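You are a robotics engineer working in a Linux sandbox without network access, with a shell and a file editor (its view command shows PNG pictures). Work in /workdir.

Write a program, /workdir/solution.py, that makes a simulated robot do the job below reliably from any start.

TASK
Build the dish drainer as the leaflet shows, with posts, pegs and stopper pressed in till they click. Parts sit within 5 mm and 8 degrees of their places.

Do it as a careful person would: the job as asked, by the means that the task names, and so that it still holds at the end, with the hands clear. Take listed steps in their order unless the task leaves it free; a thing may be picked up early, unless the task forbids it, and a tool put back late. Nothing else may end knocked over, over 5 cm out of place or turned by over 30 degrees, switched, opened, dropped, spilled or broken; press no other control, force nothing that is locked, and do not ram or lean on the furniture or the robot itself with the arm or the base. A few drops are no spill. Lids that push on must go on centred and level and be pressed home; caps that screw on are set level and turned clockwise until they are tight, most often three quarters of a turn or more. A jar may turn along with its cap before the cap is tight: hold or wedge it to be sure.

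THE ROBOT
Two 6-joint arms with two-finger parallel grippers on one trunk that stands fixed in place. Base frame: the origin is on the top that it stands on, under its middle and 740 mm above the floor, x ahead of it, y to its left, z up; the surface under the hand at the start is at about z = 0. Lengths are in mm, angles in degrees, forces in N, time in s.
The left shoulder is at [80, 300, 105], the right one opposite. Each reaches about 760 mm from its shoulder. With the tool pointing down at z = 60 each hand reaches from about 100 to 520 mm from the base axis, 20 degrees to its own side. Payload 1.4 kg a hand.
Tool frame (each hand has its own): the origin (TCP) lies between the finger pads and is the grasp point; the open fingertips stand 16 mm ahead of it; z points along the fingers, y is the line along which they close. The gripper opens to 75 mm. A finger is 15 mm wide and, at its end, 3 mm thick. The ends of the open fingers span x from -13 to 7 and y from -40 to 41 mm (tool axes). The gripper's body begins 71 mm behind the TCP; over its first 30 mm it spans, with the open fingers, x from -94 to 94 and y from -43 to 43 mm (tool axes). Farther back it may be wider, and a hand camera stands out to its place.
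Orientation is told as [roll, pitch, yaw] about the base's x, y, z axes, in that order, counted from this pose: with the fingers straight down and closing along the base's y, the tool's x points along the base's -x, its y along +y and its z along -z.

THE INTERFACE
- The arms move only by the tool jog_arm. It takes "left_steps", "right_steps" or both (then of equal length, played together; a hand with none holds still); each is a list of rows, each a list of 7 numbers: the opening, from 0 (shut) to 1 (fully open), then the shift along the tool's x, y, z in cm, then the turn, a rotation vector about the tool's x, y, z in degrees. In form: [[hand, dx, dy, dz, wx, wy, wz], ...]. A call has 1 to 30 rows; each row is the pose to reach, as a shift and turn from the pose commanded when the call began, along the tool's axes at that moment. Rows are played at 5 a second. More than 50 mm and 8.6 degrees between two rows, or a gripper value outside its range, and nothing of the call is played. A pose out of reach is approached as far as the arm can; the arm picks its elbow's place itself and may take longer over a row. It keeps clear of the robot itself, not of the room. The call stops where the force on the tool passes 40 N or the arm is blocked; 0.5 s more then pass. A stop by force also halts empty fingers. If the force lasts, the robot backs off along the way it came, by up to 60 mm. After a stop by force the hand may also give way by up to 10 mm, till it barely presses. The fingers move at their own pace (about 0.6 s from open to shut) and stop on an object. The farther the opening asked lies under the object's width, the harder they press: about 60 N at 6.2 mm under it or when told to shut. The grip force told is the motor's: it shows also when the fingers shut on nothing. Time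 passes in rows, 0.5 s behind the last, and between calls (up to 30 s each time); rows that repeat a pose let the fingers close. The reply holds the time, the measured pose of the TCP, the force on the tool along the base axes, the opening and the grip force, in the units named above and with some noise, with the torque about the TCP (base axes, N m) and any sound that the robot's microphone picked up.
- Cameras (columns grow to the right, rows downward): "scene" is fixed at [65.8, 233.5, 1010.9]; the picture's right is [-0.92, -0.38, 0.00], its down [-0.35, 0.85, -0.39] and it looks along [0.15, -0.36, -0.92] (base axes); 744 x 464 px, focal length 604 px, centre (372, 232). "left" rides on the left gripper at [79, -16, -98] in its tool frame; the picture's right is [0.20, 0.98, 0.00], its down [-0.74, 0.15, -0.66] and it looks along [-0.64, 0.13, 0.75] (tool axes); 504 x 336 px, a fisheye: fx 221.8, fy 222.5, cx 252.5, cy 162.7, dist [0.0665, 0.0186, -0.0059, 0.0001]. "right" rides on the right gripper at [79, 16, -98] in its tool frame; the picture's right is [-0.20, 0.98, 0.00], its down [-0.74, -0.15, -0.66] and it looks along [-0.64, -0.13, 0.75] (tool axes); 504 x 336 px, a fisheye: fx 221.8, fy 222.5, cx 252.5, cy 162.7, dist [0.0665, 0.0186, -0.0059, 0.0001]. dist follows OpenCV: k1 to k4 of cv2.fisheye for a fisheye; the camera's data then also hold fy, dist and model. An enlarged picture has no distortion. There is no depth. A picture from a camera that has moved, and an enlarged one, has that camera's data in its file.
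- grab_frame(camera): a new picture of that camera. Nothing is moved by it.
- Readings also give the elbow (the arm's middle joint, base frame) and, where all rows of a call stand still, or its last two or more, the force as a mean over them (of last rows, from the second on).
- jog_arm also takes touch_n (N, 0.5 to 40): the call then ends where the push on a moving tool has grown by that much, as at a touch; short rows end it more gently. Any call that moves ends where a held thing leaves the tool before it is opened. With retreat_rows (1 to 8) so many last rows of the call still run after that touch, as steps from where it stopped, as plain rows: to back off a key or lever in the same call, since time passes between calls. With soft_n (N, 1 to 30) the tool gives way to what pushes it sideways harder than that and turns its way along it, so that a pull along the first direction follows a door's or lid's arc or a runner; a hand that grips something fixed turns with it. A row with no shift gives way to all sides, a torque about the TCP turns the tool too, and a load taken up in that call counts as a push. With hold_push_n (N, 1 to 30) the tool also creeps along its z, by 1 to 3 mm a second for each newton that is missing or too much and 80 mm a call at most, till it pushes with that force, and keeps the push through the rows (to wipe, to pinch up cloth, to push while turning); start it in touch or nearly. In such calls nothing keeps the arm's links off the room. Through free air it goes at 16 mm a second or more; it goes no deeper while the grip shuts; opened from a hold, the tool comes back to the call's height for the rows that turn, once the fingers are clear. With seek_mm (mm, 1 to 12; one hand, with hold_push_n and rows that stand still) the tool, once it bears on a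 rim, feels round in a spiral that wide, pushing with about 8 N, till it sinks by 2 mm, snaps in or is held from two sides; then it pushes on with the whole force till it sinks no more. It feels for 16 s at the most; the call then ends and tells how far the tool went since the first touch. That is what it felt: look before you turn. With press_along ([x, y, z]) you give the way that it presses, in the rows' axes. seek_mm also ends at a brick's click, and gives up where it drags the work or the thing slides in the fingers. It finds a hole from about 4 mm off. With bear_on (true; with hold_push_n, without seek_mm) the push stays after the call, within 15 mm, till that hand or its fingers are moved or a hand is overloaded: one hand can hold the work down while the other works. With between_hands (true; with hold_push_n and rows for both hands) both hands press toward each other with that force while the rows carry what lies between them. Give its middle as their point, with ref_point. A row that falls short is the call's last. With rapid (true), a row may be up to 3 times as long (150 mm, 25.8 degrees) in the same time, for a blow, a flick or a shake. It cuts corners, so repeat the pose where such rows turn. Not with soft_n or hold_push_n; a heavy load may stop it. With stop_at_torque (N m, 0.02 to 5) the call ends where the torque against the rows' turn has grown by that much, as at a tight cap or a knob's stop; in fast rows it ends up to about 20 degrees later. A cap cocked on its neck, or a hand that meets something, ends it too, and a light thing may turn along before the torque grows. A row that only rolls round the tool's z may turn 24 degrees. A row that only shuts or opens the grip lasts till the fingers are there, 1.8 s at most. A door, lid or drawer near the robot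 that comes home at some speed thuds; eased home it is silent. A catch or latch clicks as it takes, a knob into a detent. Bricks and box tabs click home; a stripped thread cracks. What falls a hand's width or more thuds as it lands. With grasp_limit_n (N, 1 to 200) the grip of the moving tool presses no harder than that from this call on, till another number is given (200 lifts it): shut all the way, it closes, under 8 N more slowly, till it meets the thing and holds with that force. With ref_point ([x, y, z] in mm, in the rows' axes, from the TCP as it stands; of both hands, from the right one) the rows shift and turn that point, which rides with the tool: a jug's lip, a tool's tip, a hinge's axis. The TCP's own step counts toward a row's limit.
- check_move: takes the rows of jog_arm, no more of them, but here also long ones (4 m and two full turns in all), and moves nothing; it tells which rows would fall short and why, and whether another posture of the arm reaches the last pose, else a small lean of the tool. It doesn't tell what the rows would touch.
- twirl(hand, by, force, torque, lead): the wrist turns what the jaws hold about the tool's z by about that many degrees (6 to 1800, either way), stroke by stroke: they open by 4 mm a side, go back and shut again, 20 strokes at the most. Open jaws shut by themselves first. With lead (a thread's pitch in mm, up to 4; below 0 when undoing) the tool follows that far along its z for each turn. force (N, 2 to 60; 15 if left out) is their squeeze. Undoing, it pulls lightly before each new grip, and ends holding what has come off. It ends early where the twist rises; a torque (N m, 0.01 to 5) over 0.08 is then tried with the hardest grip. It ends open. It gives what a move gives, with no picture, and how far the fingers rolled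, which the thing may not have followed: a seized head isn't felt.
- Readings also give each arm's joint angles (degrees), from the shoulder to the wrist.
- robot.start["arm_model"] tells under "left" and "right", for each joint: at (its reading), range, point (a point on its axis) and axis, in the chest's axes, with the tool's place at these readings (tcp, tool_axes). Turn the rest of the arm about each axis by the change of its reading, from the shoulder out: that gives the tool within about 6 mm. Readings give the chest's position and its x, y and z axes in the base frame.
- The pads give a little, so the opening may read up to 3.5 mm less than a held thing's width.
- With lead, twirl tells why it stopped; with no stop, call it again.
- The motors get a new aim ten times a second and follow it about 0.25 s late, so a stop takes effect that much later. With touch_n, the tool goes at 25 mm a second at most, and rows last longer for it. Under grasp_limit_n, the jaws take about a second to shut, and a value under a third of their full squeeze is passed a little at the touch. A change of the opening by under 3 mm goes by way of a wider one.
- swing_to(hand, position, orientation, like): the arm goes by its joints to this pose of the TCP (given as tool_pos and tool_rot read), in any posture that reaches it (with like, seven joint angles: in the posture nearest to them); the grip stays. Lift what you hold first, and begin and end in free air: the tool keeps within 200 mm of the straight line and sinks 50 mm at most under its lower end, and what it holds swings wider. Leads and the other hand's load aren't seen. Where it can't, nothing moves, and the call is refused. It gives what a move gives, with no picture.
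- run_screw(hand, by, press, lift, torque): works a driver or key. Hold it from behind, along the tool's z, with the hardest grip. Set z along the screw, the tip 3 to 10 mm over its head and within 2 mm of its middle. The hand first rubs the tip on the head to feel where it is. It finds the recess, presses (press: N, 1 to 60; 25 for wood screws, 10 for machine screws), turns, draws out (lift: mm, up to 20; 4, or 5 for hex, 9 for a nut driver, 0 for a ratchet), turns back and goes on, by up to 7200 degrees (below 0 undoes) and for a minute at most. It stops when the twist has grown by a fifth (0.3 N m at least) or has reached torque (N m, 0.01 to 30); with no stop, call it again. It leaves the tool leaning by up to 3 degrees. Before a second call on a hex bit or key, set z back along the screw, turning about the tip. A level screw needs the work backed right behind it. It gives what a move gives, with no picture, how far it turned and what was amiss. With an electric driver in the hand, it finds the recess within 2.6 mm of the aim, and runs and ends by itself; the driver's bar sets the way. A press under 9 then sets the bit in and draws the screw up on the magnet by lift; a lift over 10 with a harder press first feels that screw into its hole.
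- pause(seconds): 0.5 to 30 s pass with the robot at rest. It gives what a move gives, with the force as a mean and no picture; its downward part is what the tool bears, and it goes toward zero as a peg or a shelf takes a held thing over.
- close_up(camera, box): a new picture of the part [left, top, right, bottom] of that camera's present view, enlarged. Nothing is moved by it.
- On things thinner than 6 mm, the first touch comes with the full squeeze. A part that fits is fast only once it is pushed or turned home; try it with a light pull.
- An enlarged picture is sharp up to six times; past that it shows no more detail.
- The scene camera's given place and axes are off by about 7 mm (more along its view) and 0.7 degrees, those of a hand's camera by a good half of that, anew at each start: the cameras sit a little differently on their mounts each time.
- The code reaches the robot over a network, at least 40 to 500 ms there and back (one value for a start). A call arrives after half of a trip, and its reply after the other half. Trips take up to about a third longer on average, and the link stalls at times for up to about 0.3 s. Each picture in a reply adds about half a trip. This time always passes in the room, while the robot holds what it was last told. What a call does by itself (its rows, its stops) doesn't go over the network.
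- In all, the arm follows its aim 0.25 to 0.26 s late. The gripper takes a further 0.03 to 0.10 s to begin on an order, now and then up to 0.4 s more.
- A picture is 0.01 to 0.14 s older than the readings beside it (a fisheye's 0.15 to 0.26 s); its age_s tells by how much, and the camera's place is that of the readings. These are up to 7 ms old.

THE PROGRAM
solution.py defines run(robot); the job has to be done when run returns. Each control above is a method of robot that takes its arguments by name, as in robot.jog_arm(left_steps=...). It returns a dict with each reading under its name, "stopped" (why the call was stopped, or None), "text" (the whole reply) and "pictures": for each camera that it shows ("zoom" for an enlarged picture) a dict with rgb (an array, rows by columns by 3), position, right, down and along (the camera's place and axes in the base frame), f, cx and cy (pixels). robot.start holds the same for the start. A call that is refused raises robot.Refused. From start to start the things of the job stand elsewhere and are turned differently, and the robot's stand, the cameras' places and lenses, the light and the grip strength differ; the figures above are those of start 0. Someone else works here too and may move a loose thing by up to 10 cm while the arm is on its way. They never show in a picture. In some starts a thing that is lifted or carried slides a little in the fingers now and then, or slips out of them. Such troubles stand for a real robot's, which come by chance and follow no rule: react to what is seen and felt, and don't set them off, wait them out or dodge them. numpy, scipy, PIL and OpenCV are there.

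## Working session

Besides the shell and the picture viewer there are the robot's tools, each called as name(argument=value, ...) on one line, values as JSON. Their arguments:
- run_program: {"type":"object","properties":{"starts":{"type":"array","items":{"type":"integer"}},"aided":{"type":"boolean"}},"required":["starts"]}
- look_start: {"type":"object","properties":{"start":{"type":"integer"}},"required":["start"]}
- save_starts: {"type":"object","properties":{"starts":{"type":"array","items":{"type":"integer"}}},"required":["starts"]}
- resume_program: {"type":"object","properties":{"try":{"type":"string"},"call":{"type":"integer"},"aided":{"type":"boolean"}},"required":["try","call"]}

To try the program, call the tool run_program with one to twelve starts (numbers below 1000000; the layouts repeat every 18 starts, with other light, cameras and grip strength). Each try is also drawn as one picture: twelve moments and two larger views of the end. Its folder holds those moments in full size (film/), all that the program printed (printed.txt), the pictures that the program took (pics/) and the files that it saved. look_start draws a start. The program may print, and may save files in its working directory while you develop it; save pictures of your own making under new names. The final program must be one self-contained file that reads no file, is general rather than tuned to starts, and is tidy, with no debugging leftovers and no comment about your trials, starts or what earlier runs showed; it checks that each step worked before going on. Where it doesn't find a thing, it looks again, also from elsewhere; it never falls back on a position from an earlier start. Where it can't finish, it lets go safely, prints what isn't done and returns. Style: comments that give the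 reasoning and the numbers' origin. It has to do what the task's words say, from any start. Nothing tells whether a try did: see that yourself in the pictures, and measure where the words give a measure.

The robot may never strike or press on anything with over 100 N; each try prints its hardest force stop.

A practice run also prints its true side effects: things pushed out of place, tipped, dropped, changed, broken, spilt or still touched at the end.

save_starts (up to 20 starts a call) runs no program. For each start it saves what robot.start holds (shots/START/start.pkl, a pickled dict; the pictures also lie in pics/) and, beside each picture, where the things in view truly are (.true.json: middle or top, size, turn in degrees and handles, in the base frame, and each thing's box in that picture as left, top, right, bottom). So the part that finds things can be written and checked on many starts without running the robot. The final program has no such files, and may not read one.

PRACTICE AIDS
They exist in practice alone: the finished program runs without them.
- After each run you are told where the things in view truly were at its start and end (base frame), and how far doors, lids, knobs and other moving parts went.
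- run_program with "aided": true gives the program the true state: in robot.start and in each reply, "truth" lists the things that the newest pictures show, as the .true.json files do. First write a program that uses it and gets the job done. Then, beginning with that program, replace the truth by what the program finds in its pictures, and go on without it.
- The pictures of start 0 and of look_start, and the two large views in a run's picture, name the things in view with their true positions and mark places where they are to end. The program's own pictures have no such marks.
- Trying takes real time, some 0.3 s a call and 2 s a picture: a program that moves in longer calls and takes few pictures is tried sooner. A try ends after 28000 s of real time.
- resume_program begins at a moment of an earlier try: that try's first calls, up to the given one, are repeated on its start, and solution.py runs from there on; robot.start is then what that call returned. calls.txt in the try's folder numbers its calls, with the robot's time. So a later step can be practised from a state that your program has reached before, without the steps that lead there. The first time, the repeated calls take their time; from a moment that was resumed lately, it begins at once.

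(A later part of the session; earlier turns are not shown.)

View /workdir/tmp/all0.png

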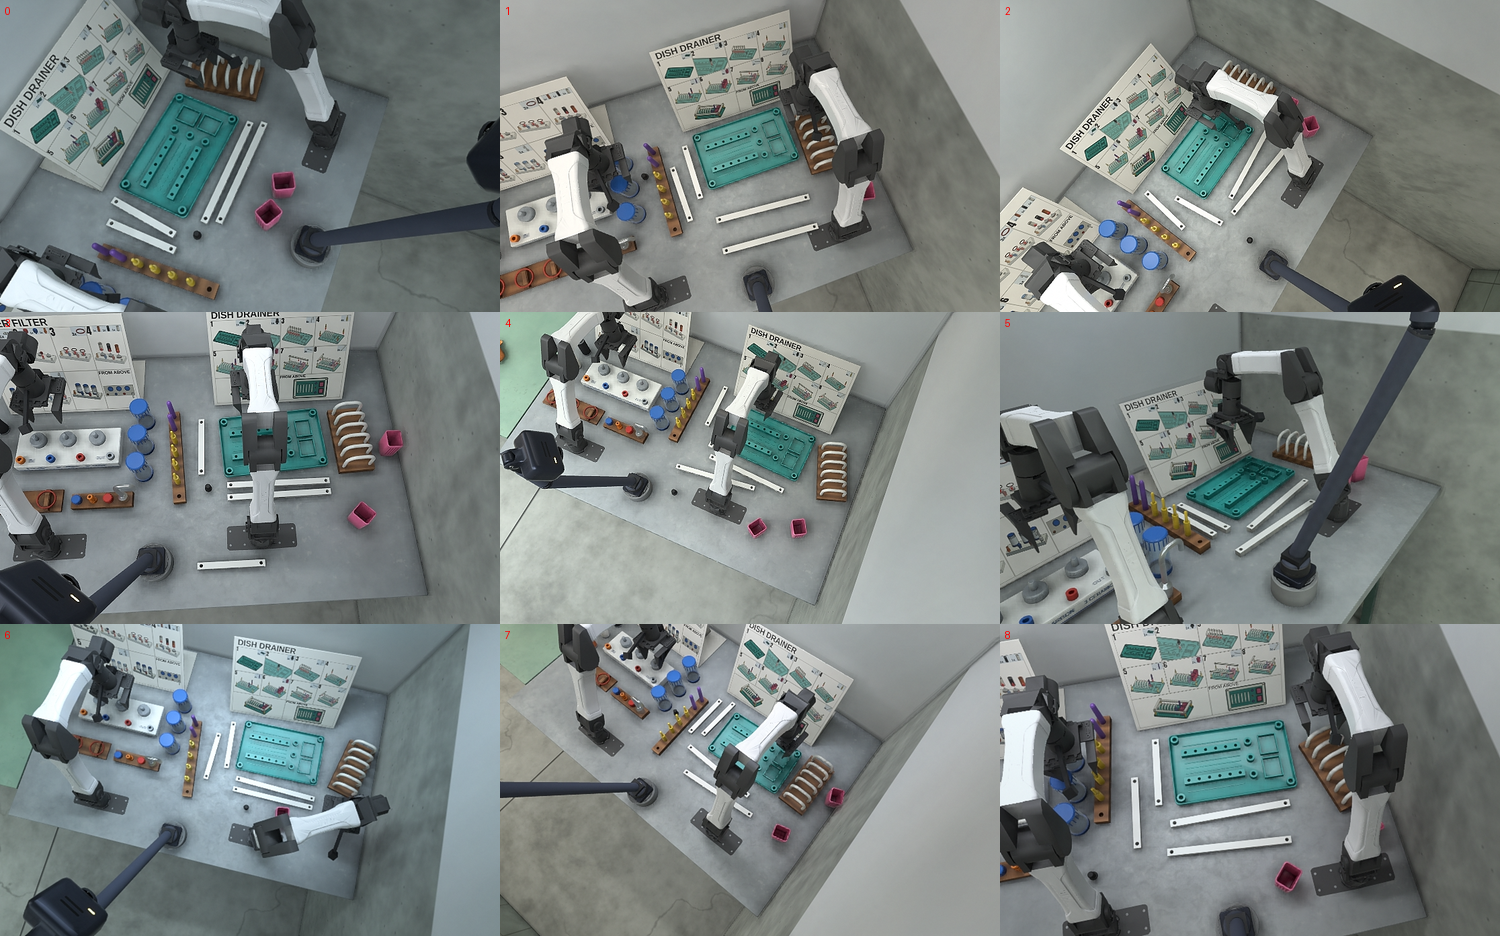

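View /workdir/tmp/all1.png

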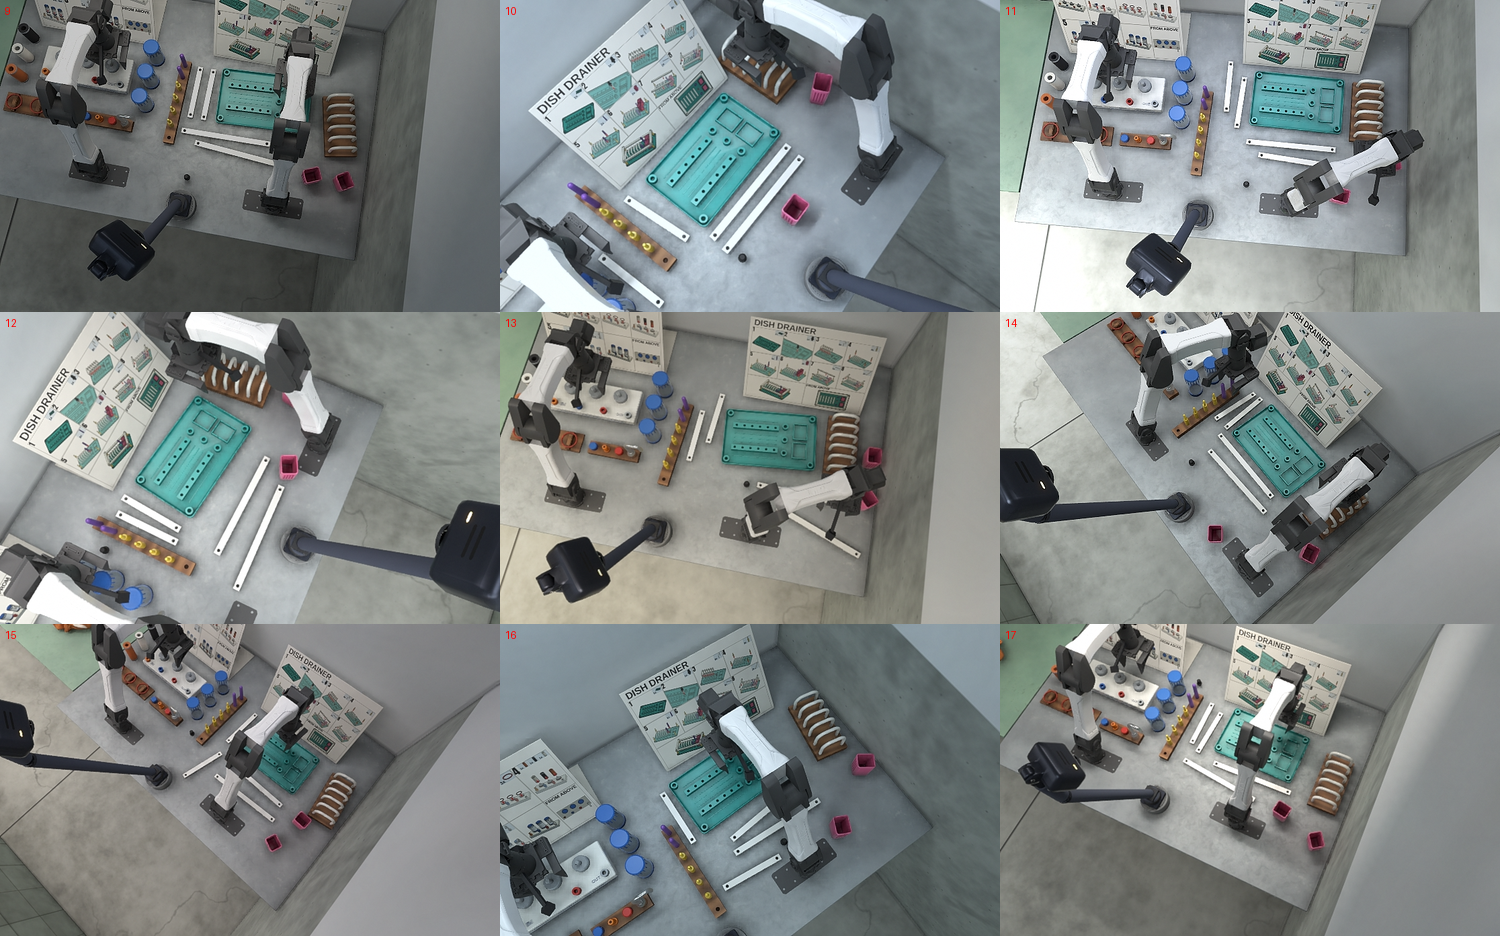

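```bash
cd /workdir; cat > solution.py <<'E'
import numpy as np, pickle
from PIL import Image
def run(robot):
    for i,b in enumerate([[160,0,290,81],[260,0,390,81],[350,0,480,81],[160,45,290,126],[260,40,390,121],[350,30,480,111],[200,85,324,162],[300,70,430,151]]):
        r=robot.close_up(camera='scene',box=b)
E
python3 -c "
import pickle,numpy as np,json
for i in range(18):
    s=pickle.load(open(f'shots/{i}/start.pkl','rb'))
    p=s['pictures']['scene']
    print(i,'cam',np.round(p['position']),'f',p['f'],p['rgb'].shape,'L',np.round(s['left_tool_pos']),np.round(s['left_tool_rot']),'R',np.round(s['right_tool_pos']),np.round(s['right_tool_rot']), s['arm_model']['right']['point'][0])
    seen={}
    for c in ['scene','left','right']:
        for t in json.load(open(f'shots/{i}/pics/000_{c}.true.json'))['things']:
            seen[(t['name'],tuple(t['centre']))]=t
    by={}
    for (n,c),t in seen.items(): by.setdefault(n,[]).append((int(c[0]),int(c[1]),int(t['yaw'])))
    out=''
    for n,v in by.items():
        v.sort()
        if n in('plate hoop','corner post'): out+=f' {n}x{len(v)}:{v[0]}..{v[-1]}'
        else: out+=f' {n}:{v}'
    print('   ',out.replace(', ',','))
"
```

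```text
0 cam [  66.  234. 1011.] f 604.2 (464, 744, 3) L [399. 297. 134.] [-0. -0.  0.] R [ 399. -296.  134.] [ 0. -0. -0.] [60.0, -300.0, -40.9]
     drip tray:[(406,-110,-93)] plate hoopx6:(303,-387,8)..(482,-362,8) cutlery cup:[(116,-112,-62),(122,-25,-28)] long rail:[(231,-123,-90),(267,-110,-90)] short rail:[(396,134,0),(414,89,-6)] corner postx3:(230,187,94)..(318,193,94)
1 cam [ 113.   -8. 1055.] f 478.1 (464, 744, 3) L [399. 297. 124.] [-0. -0.  0.] R [ 399. -297.  121.] [ 0. -0. -0.] [60.0, -300.0, -40.9]
     drip tray:[(419,-106,-90)] plate hoopx6:(270,-339,-2)..(450,-346,-2) cutlery cup:[(147,-405,76),(575,-408,144)] long rail:[(109,-84,85),(205,-93,-95)] short rail:[(338,142,2),(396,87,0)] corner postx3:(278,190,90)..(366,190,90)
2 cam [  74.   20. 1133.] f 477.5 (464, 744, 3) L [400. 297. 131.] [-0. -0.  0.] R [ 400. -297.  131.] [ 0. -0. -0.] [60.0, -300.0, -40.9]
     drip tray:[(411,-210,-90)] plate hoopx6:(346,-503,3)..(526,-495,3) cutlery cup:[(142,-475,-129),(248,-504,-86)] long rail:[(189,-218,-95),(256,-258,-84)] short rail:[(308,-9,-175),(408,54,-8)] corner postx3:(296,122,87)..(384,118,87)
3 cam [-146. -247. 1089.] f 564.6 (464, 744, 3) L [400. 297. 132.] [-0. -0.  0.] R [ 400. -297.  130.] [ 0. -0. -0.] [60.0, -300.0, -40.9]
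     drip tray:[(354,-351,-86)] plate hoopx6:(259,-601,3)..(438,-592,3) cutlery cup:[(96,-581,134),(315,-706,88)] long rail:[(181,-360,-89),(217,-360,-90)] short rail:[(-14,-210,-90),(349,-130,-1)] corner postx3:(231,-61,94)..(319,-55,94)
4 cam [-223. -537. 1422.] f 594.7 (464, 744, 3) L [399. 296. 114.] [-1. -0.  0.] R [ 399. -298.  130.] [ 0. -0. -0.] [60.0, -300.0, -40.9]
     drip tray:[(363,-371,-92)] plate hoopx6:(258,-665,19)..(429,-608,19) cutlery cup:[(30,-464,57),(88,-595,120)] long rail:[(153,-241,97),(213,-341,-93)] short rail:[(350,-175,-2),(427,-119,1)] corner postx3:(284,-28,90)..(372,-27,90)
5 cam [-308.  516.  627.] f 564.4 (464, 744, 3) L [400. 297. 126.] [-0. -0.  0.] R [ 400. -297.  127.] [ 0. -0. -1.] [60.0, -300.0, -40.9]
     drip tray:[(363,-258,-87)] plate hoopx5:(259,-548,4)..(403,-537,4) cutlery cup:[(109,-523,-21)] long rail:[(151,-157,85),(210,-245,-86)] short rail:[(336,-54,2),(346,-16,0)] corner postx4:(298,33,89)..(430,32,89) glass peg:[(474,31,89)]
6 cam [  65. -251. 1160.] f 457.2 (464, 744, 3) L [400. 297. 130.] [-0. -0.  0.] R [ 157. -537.  131.] [ 0.  1. -0.] [60.0, -300.0, -40.9]
     drip tray:[(401,-317,-88)] plate hoopx6:(313,-579,-14)..(488,-621,-14) cutlery cup:[(161,-370,-81),(196,-590,85)] long rail:[(219,-327,-90),(257,-328,-92)] short rail:[(325,-64,-1),(384,-119,5)] corner postx3:(210,-4,98)..(297,9,98)
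7 cam [  46. -458. 1052.] f 424.9 (464, 744, 3) L [400. 297. 120.] [-0. -0.  0.] R [ 399. -297.  130.] [ 0. -0. -0.] [60.0, -300.0, -40.9]
     drip tray:[(389,-220,-86)] plate hoopx6:(316,-458,0)..(496,-458,0) cutlery cup:[(191,-487,15),(415,-565,111)] long rail:[(171,-214,95),(240,-158,88)] short rail:[(386,31,-1),(410,-19,-2)] corner postx3:(206,80,91)..(294,81,91)
8 cam [ -47.    2. 1069.] f 637.4 (464, 744, 3) L [400. 296. 132.] [-0. -0.  0.] R [ 400. -297.  131.] [ 0. -0. -0.] [60.0, -300.0, -40.9]
     drip tray:[(412,-67,-92)] plate hoopx6:(248,-361,17)..(420,-310,17) cutlery cup:[(79,-136,-133),(156,-355,15)] long rail:[(188,-18,-96),(271,-37,-91)] short rail:[(323,198,-4),(422,131,-5)] corner postx3:(374,278,84)..(461,269,84)
9 cam [ -57. -241. 1439.] f 637.4 (464, 744, 3) L [399. 296. 130.] [-1. -0.  0.] R [ 399. -297.  131.] [ 0. -0. -1.] [60.0, -300.0, -40.9]
     drip tray:[(410,-209,-87)] plate hoopx6:(276,-496,11)..(453,-463,11) cutlery cup:[(169,-512,-59),(169,-406,24)] long rail:[(206,-155,-95),(256,-101,91)] short rail:[(396,-13,0),(396,34,0)] corner postx3:(262,88,90)..(350,87,90)
10 cam [ 102.  148. 1001.] f 611.1 (464, 744, 3) L [399. 297. 130.] [-0. -0.  0.] R [ 399. -297.  131.] [ 0. -0. -0.] [60.0, -300.0, -40.9]
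     drip tray:[(399,-71,-89)] plate hoopx6:(380,-347,0)..(560,-346,0) cutlery cup:[(152,-77,1),(291,-383,25)] long rail:[(223,-55,-90),(267,-60,-90)] short rail:[(354,285,3),(406,141,-174)] corner postx3:(363,202,92)..(451,204,92)
11 cam [ -63. -192. 1466.] f 637.4 (464, 744, 3) L [399. 297. 123.] [-0. -0.  0.] R [ 157. -537.  131.] [ 0.  1. -0.] [60.0, -300.0, -40.9]
     drip tray:[(423,-304,-91)] plate hoopx6:(314,-546,-1)..(494,-548,-1) cutlery cup:[(101,-459,169),(219,-621,11)] long rail:[(212,-336,-94),(264,-291,-91)] short rail:[(406,-105,-3),(461,-57,0)] corner postx3:(197,21,88)..(285,18,88)
12 cam [ 101.  109. 1053.] f 561.7 (464, 744, 3) L [399. 297. 132.] [-1. -0.  0.] R [ 400. -296.  133.] [ 0. -0. -0.] [60.0, -300.0, -40.9]
     drip tray:[(375,-110,-97)] plate hoopx6:(277,-381,5)..(457,-366,5) cutlery cup:[(112,-179,26),(190,-394,-99)] long rail:[(105,22,-89),(185,-38,88)] short rail:[(396,134,0),(405,94,-4)] corner postx3:(292,179,90)..(380,179,90)
13 cam [ -85. -321. 1426.] f 637.4 (464, 744, 3) L [399. 297. 130.] [-0. -0.  1.] R [ 157. -537.  131.] [ 0.  1. -1.] [60.0, -300.0, -40.9]
     drip tray:[(385,-305,-84)] plate hoopx6:(316,-556,3)..(495,-548,3) cutlery cup:[(229,-651,-49),(374,-653,92)] long rail:[(104,-517,70),(215,-447,-92)] short rail:[(350,-51,-2),(425,-104,-4)] corner postx3:(219,15,86)..(306,9,86)
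14 cam [  73. -288. 1087.] f 461.5 (464, 744, 3) L [390. 219. 124.] [-1. -0. -0.] R [ 399. -297.  116.] [ 0. -0. -0.] [60.0, -300.0, -40.9]
     drip tray:[(410,-50,-91)] plate hoopx6:(332,-341,-2)..(512,-348,-2) cutlery cup:[(44,-156,-39),(240,-395,-68)] long rail:[(215,-47,92),(276,-21,-90)] short rail:[(396,188,-3),(403,144,3)] corner postx3:(209,239,91)..(297,240,91)
15 cam [   4. -506. 1103.] f 404.8 (464, 744, 3) L [400. 296. 130.] [-0. -0.  0.] R [ 400. -297.  130.] [ 0. -0. -0.] [60.0, -300.0, -40.9]
     drip tray:[(405,-304,-88)] plate hoopx6:(310,-614,8)..(489,-589,8) cutlery cup:[(104,-528,157),(242,-557,-3)] long rail:[(171,-322,-87),(247,-306,-91)] short rail:[(162,-94,165),(402,-105,-2)] corner postx3:(287,-11,90)..(375,-11,90)
16 cam [  48. -102. 1151.] f 563.1 (464, 744, 3) L [400. 297. 124.] [-0. -0.  0.] R [ 400. -297.  124.] [ 0. -0. -0.] [60.0, -300.0, -40.9]
     drip tray:[(412,-256,-87)] plate hoopx6:(307,-591,-9)..(484,-621,-9) cutlery cup:[(89,-445,64),(202,-629,146)] long rail:[(199,-303,-92),(261,-317,-84)] short rail:[(132,-161,-96),(396,-66,0)] corner postx3:(146,-22,91)..(234,-21,91)
17 cam [-217. -503. 1417.] f 587.9 (464, 744, 3) L [400. 296. 131.] [-0. -0.  0.] R [ 399. -297.  131.] [ 0. -0. -0.] [60.0, -300.0, -40.9]
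     drip tray:[(364,-259,-90)] plate hoopx6:(236,-557,2)..(415,-552,2) cutlery cup:[(96,-579,125),(144,-433,-10)] long rail:[(168,-171,84),(225,-279,-88)] short rail:[(326,-54,-2),(350,-10,2)] corner postx3:(218,56,90)..(306,57,90)
```

run_program(starts=[8])

```text
start 8: the program ran to its end; ended at 5 s after 8 calls; force stops 0; side effects: none; picture: runs/003_start8/film.png
truly, at the start (base frame, mm): drip tray middle [412.0, -67.0, 11.0], turned -92.0 degrees; plate hoop middle [248.0, -361.0, 47.0], turned 17.0 degrees; plate hoop middle [282.0, -351.0, 47.0], turned 17.0 degrees; plate hoop middle [317.0, -341.0, 47.0], turned 17.0 degrees; plate hoop middle [351.0, -330.0, 47.0], turned 17.0 degrees; plate hoop middle [386.0, -320.0, 47.0], turned 17.0 degrees; plate hoop middle [420.0, -310.0, 47.0], turned 17.0 degrees; cutlery cup middle [156.0, -355.0, 40.0], turned 15.0 degrees; cutlery cup middle [79.0, -136.0, 40.0], turned -133.0 degrees; long rail middle [188.0, -18.0, 7.0], turned -96.0 degrees; short rail middle [422.0, 131.0, 7.0], turned -5.0 degrees; long rail middle [271.0, -37.0, 7.0], turned -91.0 degrees; short rail middle [323.0, 198.0, 7.0], turned -4.0 degrees; corner post middle [374.0, 278.0, 50.0], turned 84.0 degrees; corner post middle [418.0, 273.0, 50.0], turned 84.0 degrees; corner post middle [461.0, 269.0, 50.0], turned 84.0 degrees
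truly, at the end (base frame, mm): drip tray middle [412.0, -67.0, 11.0], turned -92.0 degrees; plate hoop middle [248.0, -361.0, 47.0], turned 17.0 degrees; plate hoop middle [282.0, -351.0, 47.0], turned 17.0 degrees; plate hoop middle [317.0, -341.0, 47.0], turned 17.0 degrees; plate hoop middle [351.0, -330.0, 47.0], turned 17.0 degrees; plate hoop middle [386.0, -320.0, 47.0], turned 17.0 degrees; plate hoop middle [420.0, -310.0, 47.0], turned 17.0 degrees; cutlery cup middle [156.0, -355.0, 40.0], turned 15.0 degrees; cutlery cup middle [79.0, -136.0, 40.0], turned -133.0 degrees; long rail middle [188.0, -18.0, 7.0], turned -96.0 degrees; short rail middle [422.0, 131.0, 7.0], turned -5.0 degrees; long rail middle [271.0, -37.0, 7.0], turned -91.0 degrees; short rail middle [323.0, 198.0, 7.0], turned -4.0 degrees; corner post middle [374.0, 278.0, 50.0], turned 84.0 degrees; corner post middle [418.0, 273.0, 50.0], turned 84.0 degrees; corner post middle [461.0, 269.0, 50.0], turned 84.0 degrees
```

```bash
cd /workdir; python3 -c "
from PIL import Image
im=Image.new('RGB',(1488,464*3))
for k,i in enumerate([1,2,4,5,7,8]):
    im.paste(Image.open(f'runs/003_start8/pics/00{i}_zoom.png'),((k%2)*744,(k//2)*464))
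im.save('tmp/leaf.png')"
```

```text
(no output)
```

View /workdir/tmp/leaf.png

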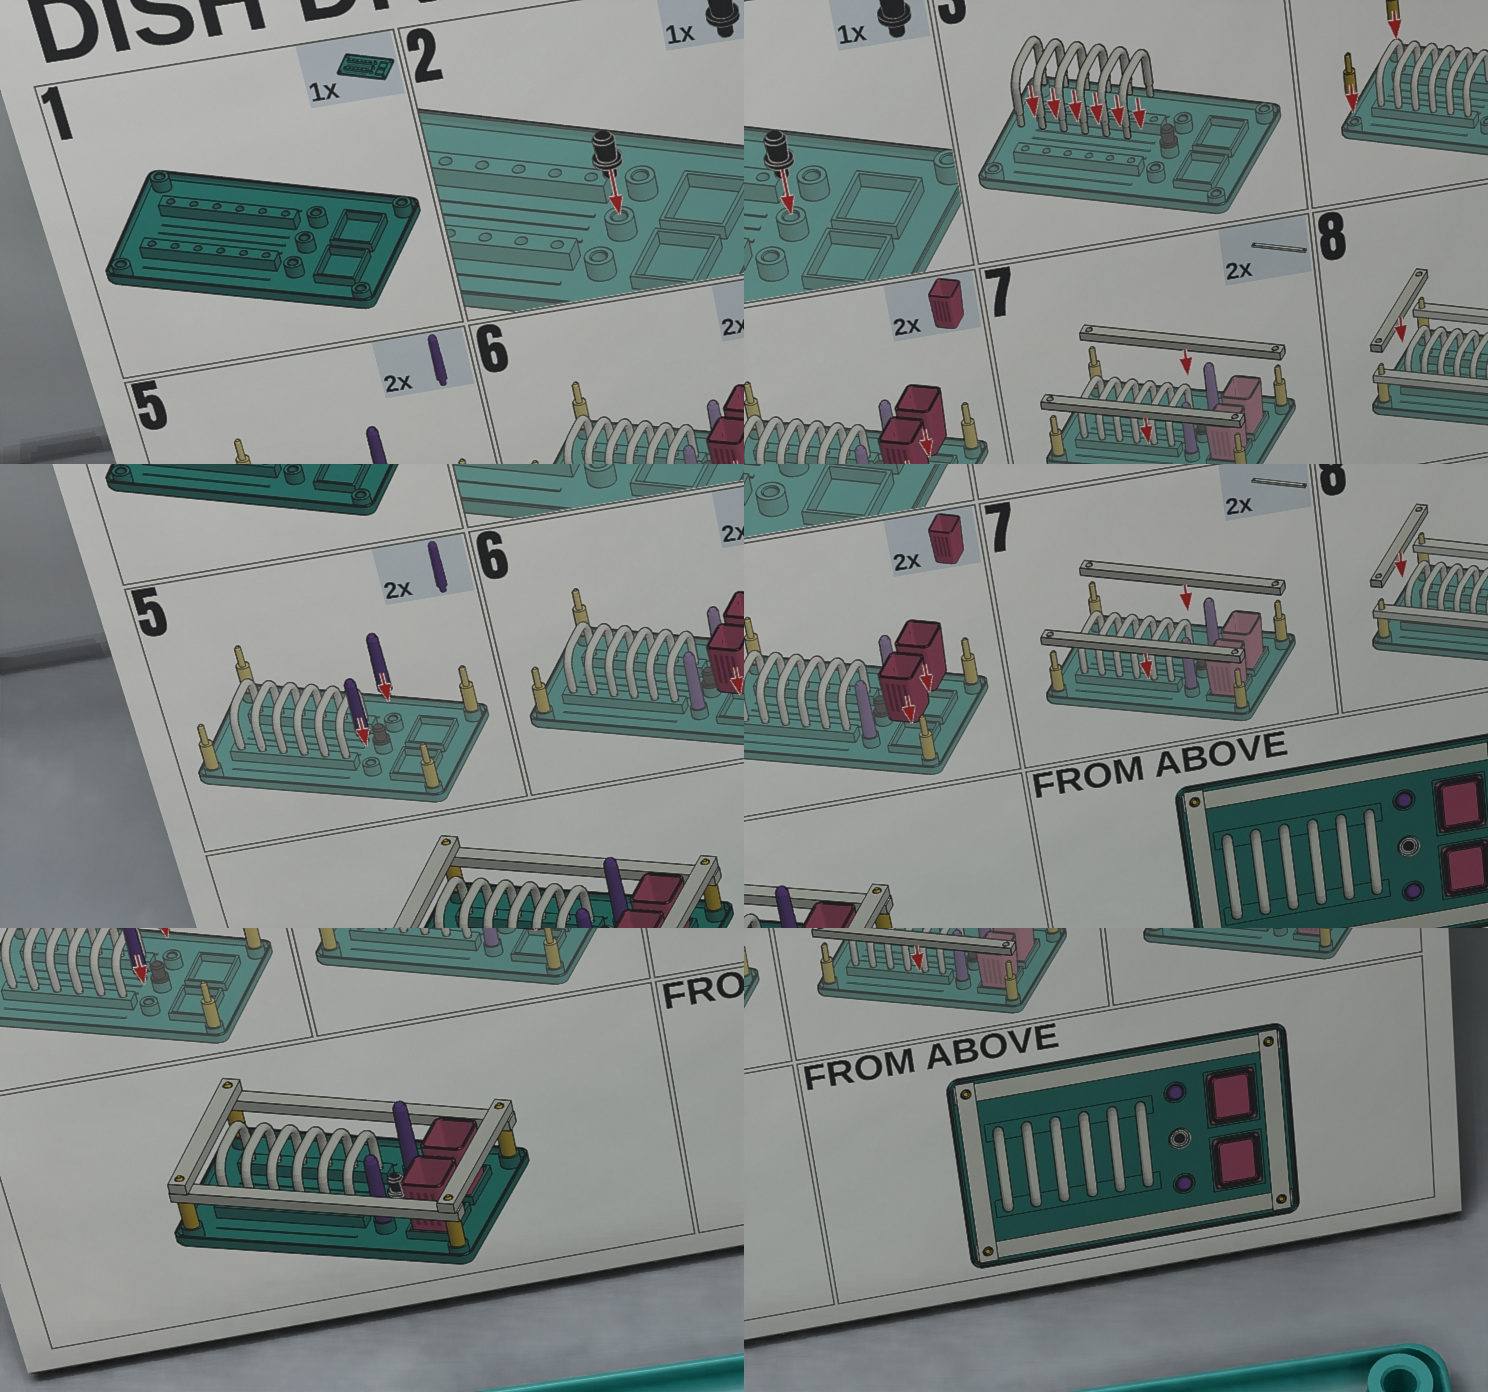

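```bash
cd /workdir
cat > solution.py <<'E'
import numpy as np, pickle, time, os
from PIL import Image
def run(robot):
    print(os.getcwd(), os.listdir('.'), os.cpu_count())
    def show(r):
        print(r['text'].replace('\n',' | ')); print(list(r.keys()), list(r.get('pictures',{}).keys()), time.time()-t0)
    t0=time.time()
    show(robot.jog_arm(right_steps=[[1,0,0,-1,0,0,0]]))
    show(robot.swing_to(hand='right',position=[400,-110,120],orientation=[0,0,0]))
    show(robot.grab_frame(camera='right'))
    show(robot.close_up(camera='right',box=[126,20,378,188]))
    show(robot.grab_frame(camera='scene'))
    robot.close_up(camera='scene',box=[150,100,400,300])
    show(robot.check_move(right_steps=[[1,-10,0,0,0,0,0],[1,-20,0,0,0,0,0],[1,0,0,-10,0,0,0]]))
    show(robot.jog_arm(right_steps=[[0,0,0,0,0,0,0]]))
    robot.grab_frame(camera='right')
    show(robot.pause(seconds=0.5))
    robot.close_up(camera='scene',box=[260,325,330,370])
    robot.close_up(camera='scene',box=[125,345,245,425])
    robot.close_up(camera='scene',box=[220,380,340,455])
E
```

```text
(no output)
```

run_program(starts=[0], aided=true)

```text
start 0: the program ran to its end; ended at 9 s after 13 calls; force stops 0; side effects: none; picture: runs/004_start0/film.png
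truly, at the start (base frame, mm): drip tray middle [406.0, -110.0, 11.0], turned -93.0 degrees; plate hoop middle [303.0, -387.0, 47.0], turned 8.0 degrees; plate hoop middle [339.0, -382.0, 47.0], turned 8.0 degrees; plate hoop middle [375.0, -377.0, 47.0], turned 8.0 degrees; plate hoop middle [410.0, -372.0, 47.0], turned 8.0 degrees; plate hoop middle [446.0, -367.0, 47.0], turned 8.0 degrees; plate hoop middle [482.0, -362.0, 47.0], turned 8.0 degrees; cutlery cup middle [122.0, -25.0, 40.0], turned -28.0 degrees; cutlery cup middle [116.0, -112.0, 40.0], turned -62.0 degrees; long rail middle [231.0, -123.0, 7.0], turned -90.0 degrees; short rail middle [414.0, 89.0, 7.0], turned -6.0 degrees; long rail middle [267.0, -110.0, 7.0], turned -90.0 degrees; short rail middle [396.0, 134.0, 7.0], turned 0.0 degrees; corner post middle [230.0, 187.0, 50.0], turned 94.0 degrees; corner post middle [274.0, 190.0, 50.0], turned 94.0 degrees; corner post middle [318.0, 193.0, 50.0], turned 94.0 degrees
truly, at the end (base frame, mm): drip tray middle [406.0, -110.0, 11.0], turned -93.0 degrees; plate hoop middle [303.0, -387.0, 47.0], turned 8.0 degrees; plate hoop middle [339.0, -382.0, 47.0], turned 8.0 degrees; plate hoop middle [375.0, -377.0, 47.0], turned 8.0 degrees; plate hoop middle [410.0, -372.0, 47.0], turned 8.0 degrees; plate hoop middle [446.0, -367.0, 47.0], turned 8.0 degrees; plate hoop middle [482.0, -362.0, 47.0], turned 8.0 degrees; cutlery cup middle [122.0, -25.0, 40.0], turned -28.0 degrees; cutlery cup middle [116.0, -112.0, 40.0], turned -62.0 degrees; long rail middle [231.0, -123.0, 7.0], turned -90.0 degrees; short rail middle [414.0, 89.0, 7.0], turned -6.0 degrees; long rail middle [267.0, -110.0, 7.0], turned -90.0 degrees; short rail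 middle [396.0, 134.0, 7.0], turned 0.0 degrees; corner post middle [230.0, 187.0, 50.0], turned 94.0 degrees; corner post middle [274.0, 190.0, 50.0], turned 94.0 degrees; corner post middle [318.0, 193.0, 50.0], turned 94.0 degrees
] | left_ft_force: [-0.4, 0.0, -0.3] | left_mean force: [-0.27, -0.36, -0.2] | left_wrist_torque: [-0.01, -0.02, -0.01] | left_grip_width: 75.1 | left_grasp_force: 0.0 | left_joint angles: [0.3, 24.8, 0.0, 72.2, 82.6, 89.6, 0.7] | left_elbow: [190.2, 299.0, 348.0] | right_tool_pos: [399.6, -109.1, 121.1] | right_tool_rot: [0.5, 0.0, 0.6] | right_ft_force: [-5.1, -2.1, -1.8] | right_mean force: [-4.97, -2.36, -2.24] | right_wrist_torque: [0.04, -0.01, 0.04] | right_grip_width: 0.0 | right_grasp_force: 45.6 | right_joint angles: [26.3, 37.2, 0.0, 56.0, 86.5, 89.6, 25.8] | right_elbow: [220.3, -221.0, 313.4] | right joints allow a turn about the tool's z of: [90.0, -150.0] | chest position: [0.1, -0.1, 105.1] | chest axes: [[1.0, 0.0, 0.0], [0.0, 1.0, 0.0], [0.0, 0.0, 1.0]]
['stopped', 'text', 't', 'left_tool_pos', 'left_tool_rot', 'left_ft_force', 'left_mean force', 'left_wrist_torque', 'left_grip_width', 'left_grasp_force', 'left_joint angles', 'left_elbow', 'right_tool_pos', 'right_tool_rot', 'right_ft_force', 'right_mean force', 'right_wrist_torque', 'right_grip_width', 'right_grasp_force', 'right_joint angles', 'right_elbow', "right joints allow a turn about the tool's z of", 'chest position', 'chest axes', 'truth', 'pictures'] [] 8.092529296875
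t: 7.5 | left_tool_pos: [399.1, 296.9, 134.0] | left_tool_rot: [-0.4, -0.4, 0.4] | left_ft_force: [1.0, -0.3, 0.2] | left_mean force: [-0.32, -0.11, -0.25] | left_wrist_torque: [-0.01, 0.01, 0.02] | left_grip_width: 75.1 | left_grasp_force: 0.1 | left_joint angles: [0.3, 24.8, 0.0, 72.1, 82.6, 89.6, 0.7] | left_elbow: [190.2, 299.0, 348.0] | right_tool_pos: [400.1, -108.9, 121.0] | right_tool_rot: [0.5, 0.0, 0.6] | right_ft_force: [-5.1, -2.0, -2.5] | right_mean force: [-5.02, -2.84, -2.09] | right_wrist_torque: [0.03, -0.01, 0.03] | right_grip_width: 0.0 | right_grasp_force: 45.2 | right_joint angles: [26.3, 37.4, 0.0, 55.8, 86.6, 89.6, 25.8] | right_elbow: [220.3, -221.0, 313.4] | chest position: [0.1, -0.1, 105.1] | chest axes: [[1.0, 0.0, 0.0], [0.0, 1.0, 0.0], [0.0, 0.0, 1.0]]
['stopped', 'text', 't', 'left_tool_pos', 'left_tool_rot', 'left_ft_force', 'left_mean force', 'left_wrist_torque', 'left_grip_width', 'left_grasp_force', 'left_joint angles', 'left_elbow', 'right_tool_pos', 'right_tool_rot', 'right_ft_force', 'right_mean force', 'right_wrist_torque', 'right_grip_width', 'right_grasp_force', 'right_joint angles', 'right_elbow', 'chest position', 'chest axes', 'truth', 'pictures'] [] 10.578268051147461
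```

```bash
cd /workdir; cat runs/004_start0/calls.txt; sed -E 's/left_[a-z_ ]+: (\[[^]]*\]|[-0-9.]+) \| //g; s/chest.*//; s/^\[.stopped.*pictures.\]//' runs/004_start0/printed.txt; ls runs/004_start0/pics runs/004_start0; python3 -c "
from PIL import Image
import glob
fs=sorted(glob.glob('runs/004_start0/pics/*.png'))[3:]
for f in fs: print(f,Image.open(f).size)
"
```

```text
1 0.9 s jog_arm
2 2.2 s swing_to
3 2.5 s grab_frame
4 3.0 s close_up
5 3.4 s grab_frame
6 3.9 s close_up
7 4.3 s check_move
8 5.8 s jog_arm
9 6.1 s grab_frame
10 7.5 s pause
11 7.8 s close_up
12 8.3 s close_up
13 8.8 s close_up
/workdir/runs/004_start0 ['.link', 'solution.py', 'printed.txt', 'pics'] 2
t: 0.9 | right_tool_pos: [401.1, -296.0, 144.8] | right_tool_rot: [0.5, -1.1, -0.4] | right_ft_force: [-5.6, 0.7, -1.1] | right_wrist_torque: [0.03, -0.02, 0.04] | right_grip_width: 74.8 | right_grasp_force: 0.0 | right_joint angles: [0.4, 25.1, 0.0, 69.2, 84.6, 89.5, 0.7] | right_elbow: [193.2, -300.7, 345.6] | right joints allow a turn about the tool's z of: [120.0, -120.0] | 
['stopped', 'text', 't', 'left_tool_pos', 'left_tool_rot', 'left_ft_force', 'left_wrist_torque', 'left_grip_width', 'left_grasp_force', 'left_joint angles', 'left_elbow', 'right_tool_pos', 'right_tool_rot', 'right_ft_force', 'right_wrist_torque', 'right_grip_width', 'right_grasp_force', 'right_joint angles', 'right_elbow', "right joints allow a turn about the tool's z of", '
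t: 2.2 | right_tool_pos: [401.2, -110.4, 120.1] | right_tool_rot: [0.8, -0.5, 1.9] | right_ft_force: [-4.3, -1.6, -2.0] | right_wrist_torque: [-0.01, -0.01, 0.07] | right_grip_width: 74.8 | right_grasp_force: 0.1 | right_joint angles: [26.2, 36.9, 0.0, 56.6, 85.7, 89.5, 24.3] | right_elbow: [219.2, -220.5, 317.3] | 
['stopped', 'text', 't', 'left_tool_pos', 'left_tool_rot', 'left_ft_force', 'left_wrist_torque', 'left_grip_width', 'left_grasp_force', 'left_joint angles', 'left_elbow', 'right_tool_pos', 'right_tool_rot', 'right_ft_force', 'right_wrist_torque', 'right_grip_width', 'right_grasp_force', 'right_joint angles', 'right_elbow', '
taken
 ['right'] 3.0441701412200928
1.61 times; it has an f, cx and cy of its own
 ['zoom'] 4.42346453666687
taken
 ['scene'] 5.447416305541992
right hand would fall short: row 1, 2, 3 (row 1: joint 4 at its end (1 is at the shoulder); short by 91.0 mm and 0.0 degrees; no clear posture reaches the last pose from here; it does with the tool turned by [21.0, -21.0, 0.0] degrees about the base axes)
 [] 7.081211566925049
t: 5.8 | right_tool_pos: [399.6, -109.1, 121.1] | right_tool_rot: [0.5, 0.0, 0.6] | right_ft_force: [-5.1, -2.1, -1.8] | right_mean force: [-4.97, -2.36, -2.24] | right_wrist_torque: [0.04, -0.01, 0.04] | right_grip_width: 0.0 | right_grasp_force: 45.6 | right_joint angles: [26.3, 37.2, 0.0, 56.0, 86.5, 89.6, 25.8] | right_elbow: [220.3, -221.0, 313.4] | right joints allow a turn about the tool's z of: [90.0, -150.0] | 
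['stopped', 'text', 't', 'left_tool_pos', 'left_tool_rot', 'left_ft_force', 'left_mean force', 'left_wrist_torque', 'left_grip_width', 'left_grasp_force', 'left_joint angles', 'left_elbow', 'right_tool_pos', 'right_tool_rot', 'right_ft_force', 'right_mean force', 'right_wrist_torque', 'right_grip_width', 'right_grasp_force', 'right_joint angles', 'right_elbow', "right joints allow a turn about the tool's z of", '
t: 7.5 | right_tool_pos: [400.1, -108.9, 121.0] | right_tool_rot: [0.5, 0.0, 0.6] | right_ft_force: [-5.1, -2.0, -2.5] | right_mean force: [-5.02, -2.84, -2.09] | right_wrist_torque: [0.03, -0.01, 0.03] | right_grip_width: 0.0 | right_grasp_force: 45.2 | right_joint angles: [26.3, 37.4, 0.0, 55.8, 86.6, 89.6, 25.8] | right_elbow: [220.3, -221.0, 313.4] | 
['stopped', 'text', 't', 'left_tool_pos', 'left_tool_rot', 'left_ft_force', 'left_mean force', 'left_wrist_torque', 'left_grip_width', 'left_grasp_force', 'left_joint angles', 'left_elbow', 'right_tool_pos', 'right_tool_rot', 'right_ft_force', 'right_mean force', 'right_wrist_torque', 'right_grip_width', 'right_grasp_force', 'right_joint angles', 'right_elbow', '
runs/004_start0:
calls.txt
film
film.png
pics
printed.txt
solution.py

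runs/004_start0/pics:
000_left.json
000_left.png
000_right.json
000_right.png
000_scene.json
000_scene.png
003_right.json
003_right.png
004_zoom.json
004_zoom.png
005_scene.json
005_scene.png
006_zoom.json
006_zoom.png
009_right.json
009_right.png
011_zoom.json
011_zoom.png
012_zoom.json
012_zoom.png
013_zoom.json
013_zoom.png
runs/004_start0/pics/003_right.png (504, 336)
runs/004_start0/pics/004_zoom.png (504, 504)
runs/004_start0/pics/005_scene.png (744, 464)
runs/004_start0/pics/006_zoom.png (744, 464)
runs/004_start0/pics/009_right.png (504, 336)
runs/004_start0/pics/011_zoom.png (744, 464)
runs/004_start0/pics/012_zoom.png (744, 464)
runs/004_start0/pics/013_zoom.png (744, 464)
```

```bash
cd /workdir; cat runs/004_start0/pics/004_zoom.json; echo; cat runs/004_start0/pics/003_right.json; python3 -c "
from PIL import Image
d='runs/004_start0/pics/'
im=Image.new('RGB',(1512,504+464))
im.paste(Image.open(d+'003_right.png'),(0,0));im.paste(Image.open(d+'009_right.png'),(504,0));im.paste(Image.open(d+'004_zoom.png'),(1008,0))
im.paste(Image.open(d+'006_zoom.png').crop((0,0,600,464)),(0,504));im.paste(Image.open(d+'011_zoom.png').crop((220,0,520,464)),(600,504));im.paste(Image.open(d+'013_zoom.png').crop((0,0,612,464)),(900,504))
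im.save('tmp/a.png')"
```

```text
{"position": [322.0, -94.7, 218.0], "right": [0.192, 0.9813, 0.0136], "down": [0.7372, -0.1534, 0.6581], "along": [0.6478, -0.1162, -0.7528], "f": 357.8, "cx": 253.1, "cy": 371.8, "age_s": 0.236}
{"position": [322.2, -95.0, 218.0], "right": [0.191, 0.9814, 0.0152], "down": [0.7362, -0.1535, 0.6592], "along": [0.6492, -0.1147, -0.7519], "f": 221.8, "cx": 252.5, "cy": 162.7, "fy": 222.5, "dist": [0.0665, 0.0186, -0.0059, 0.0001], "model": "fisheye", "age_s": 0.241}
```

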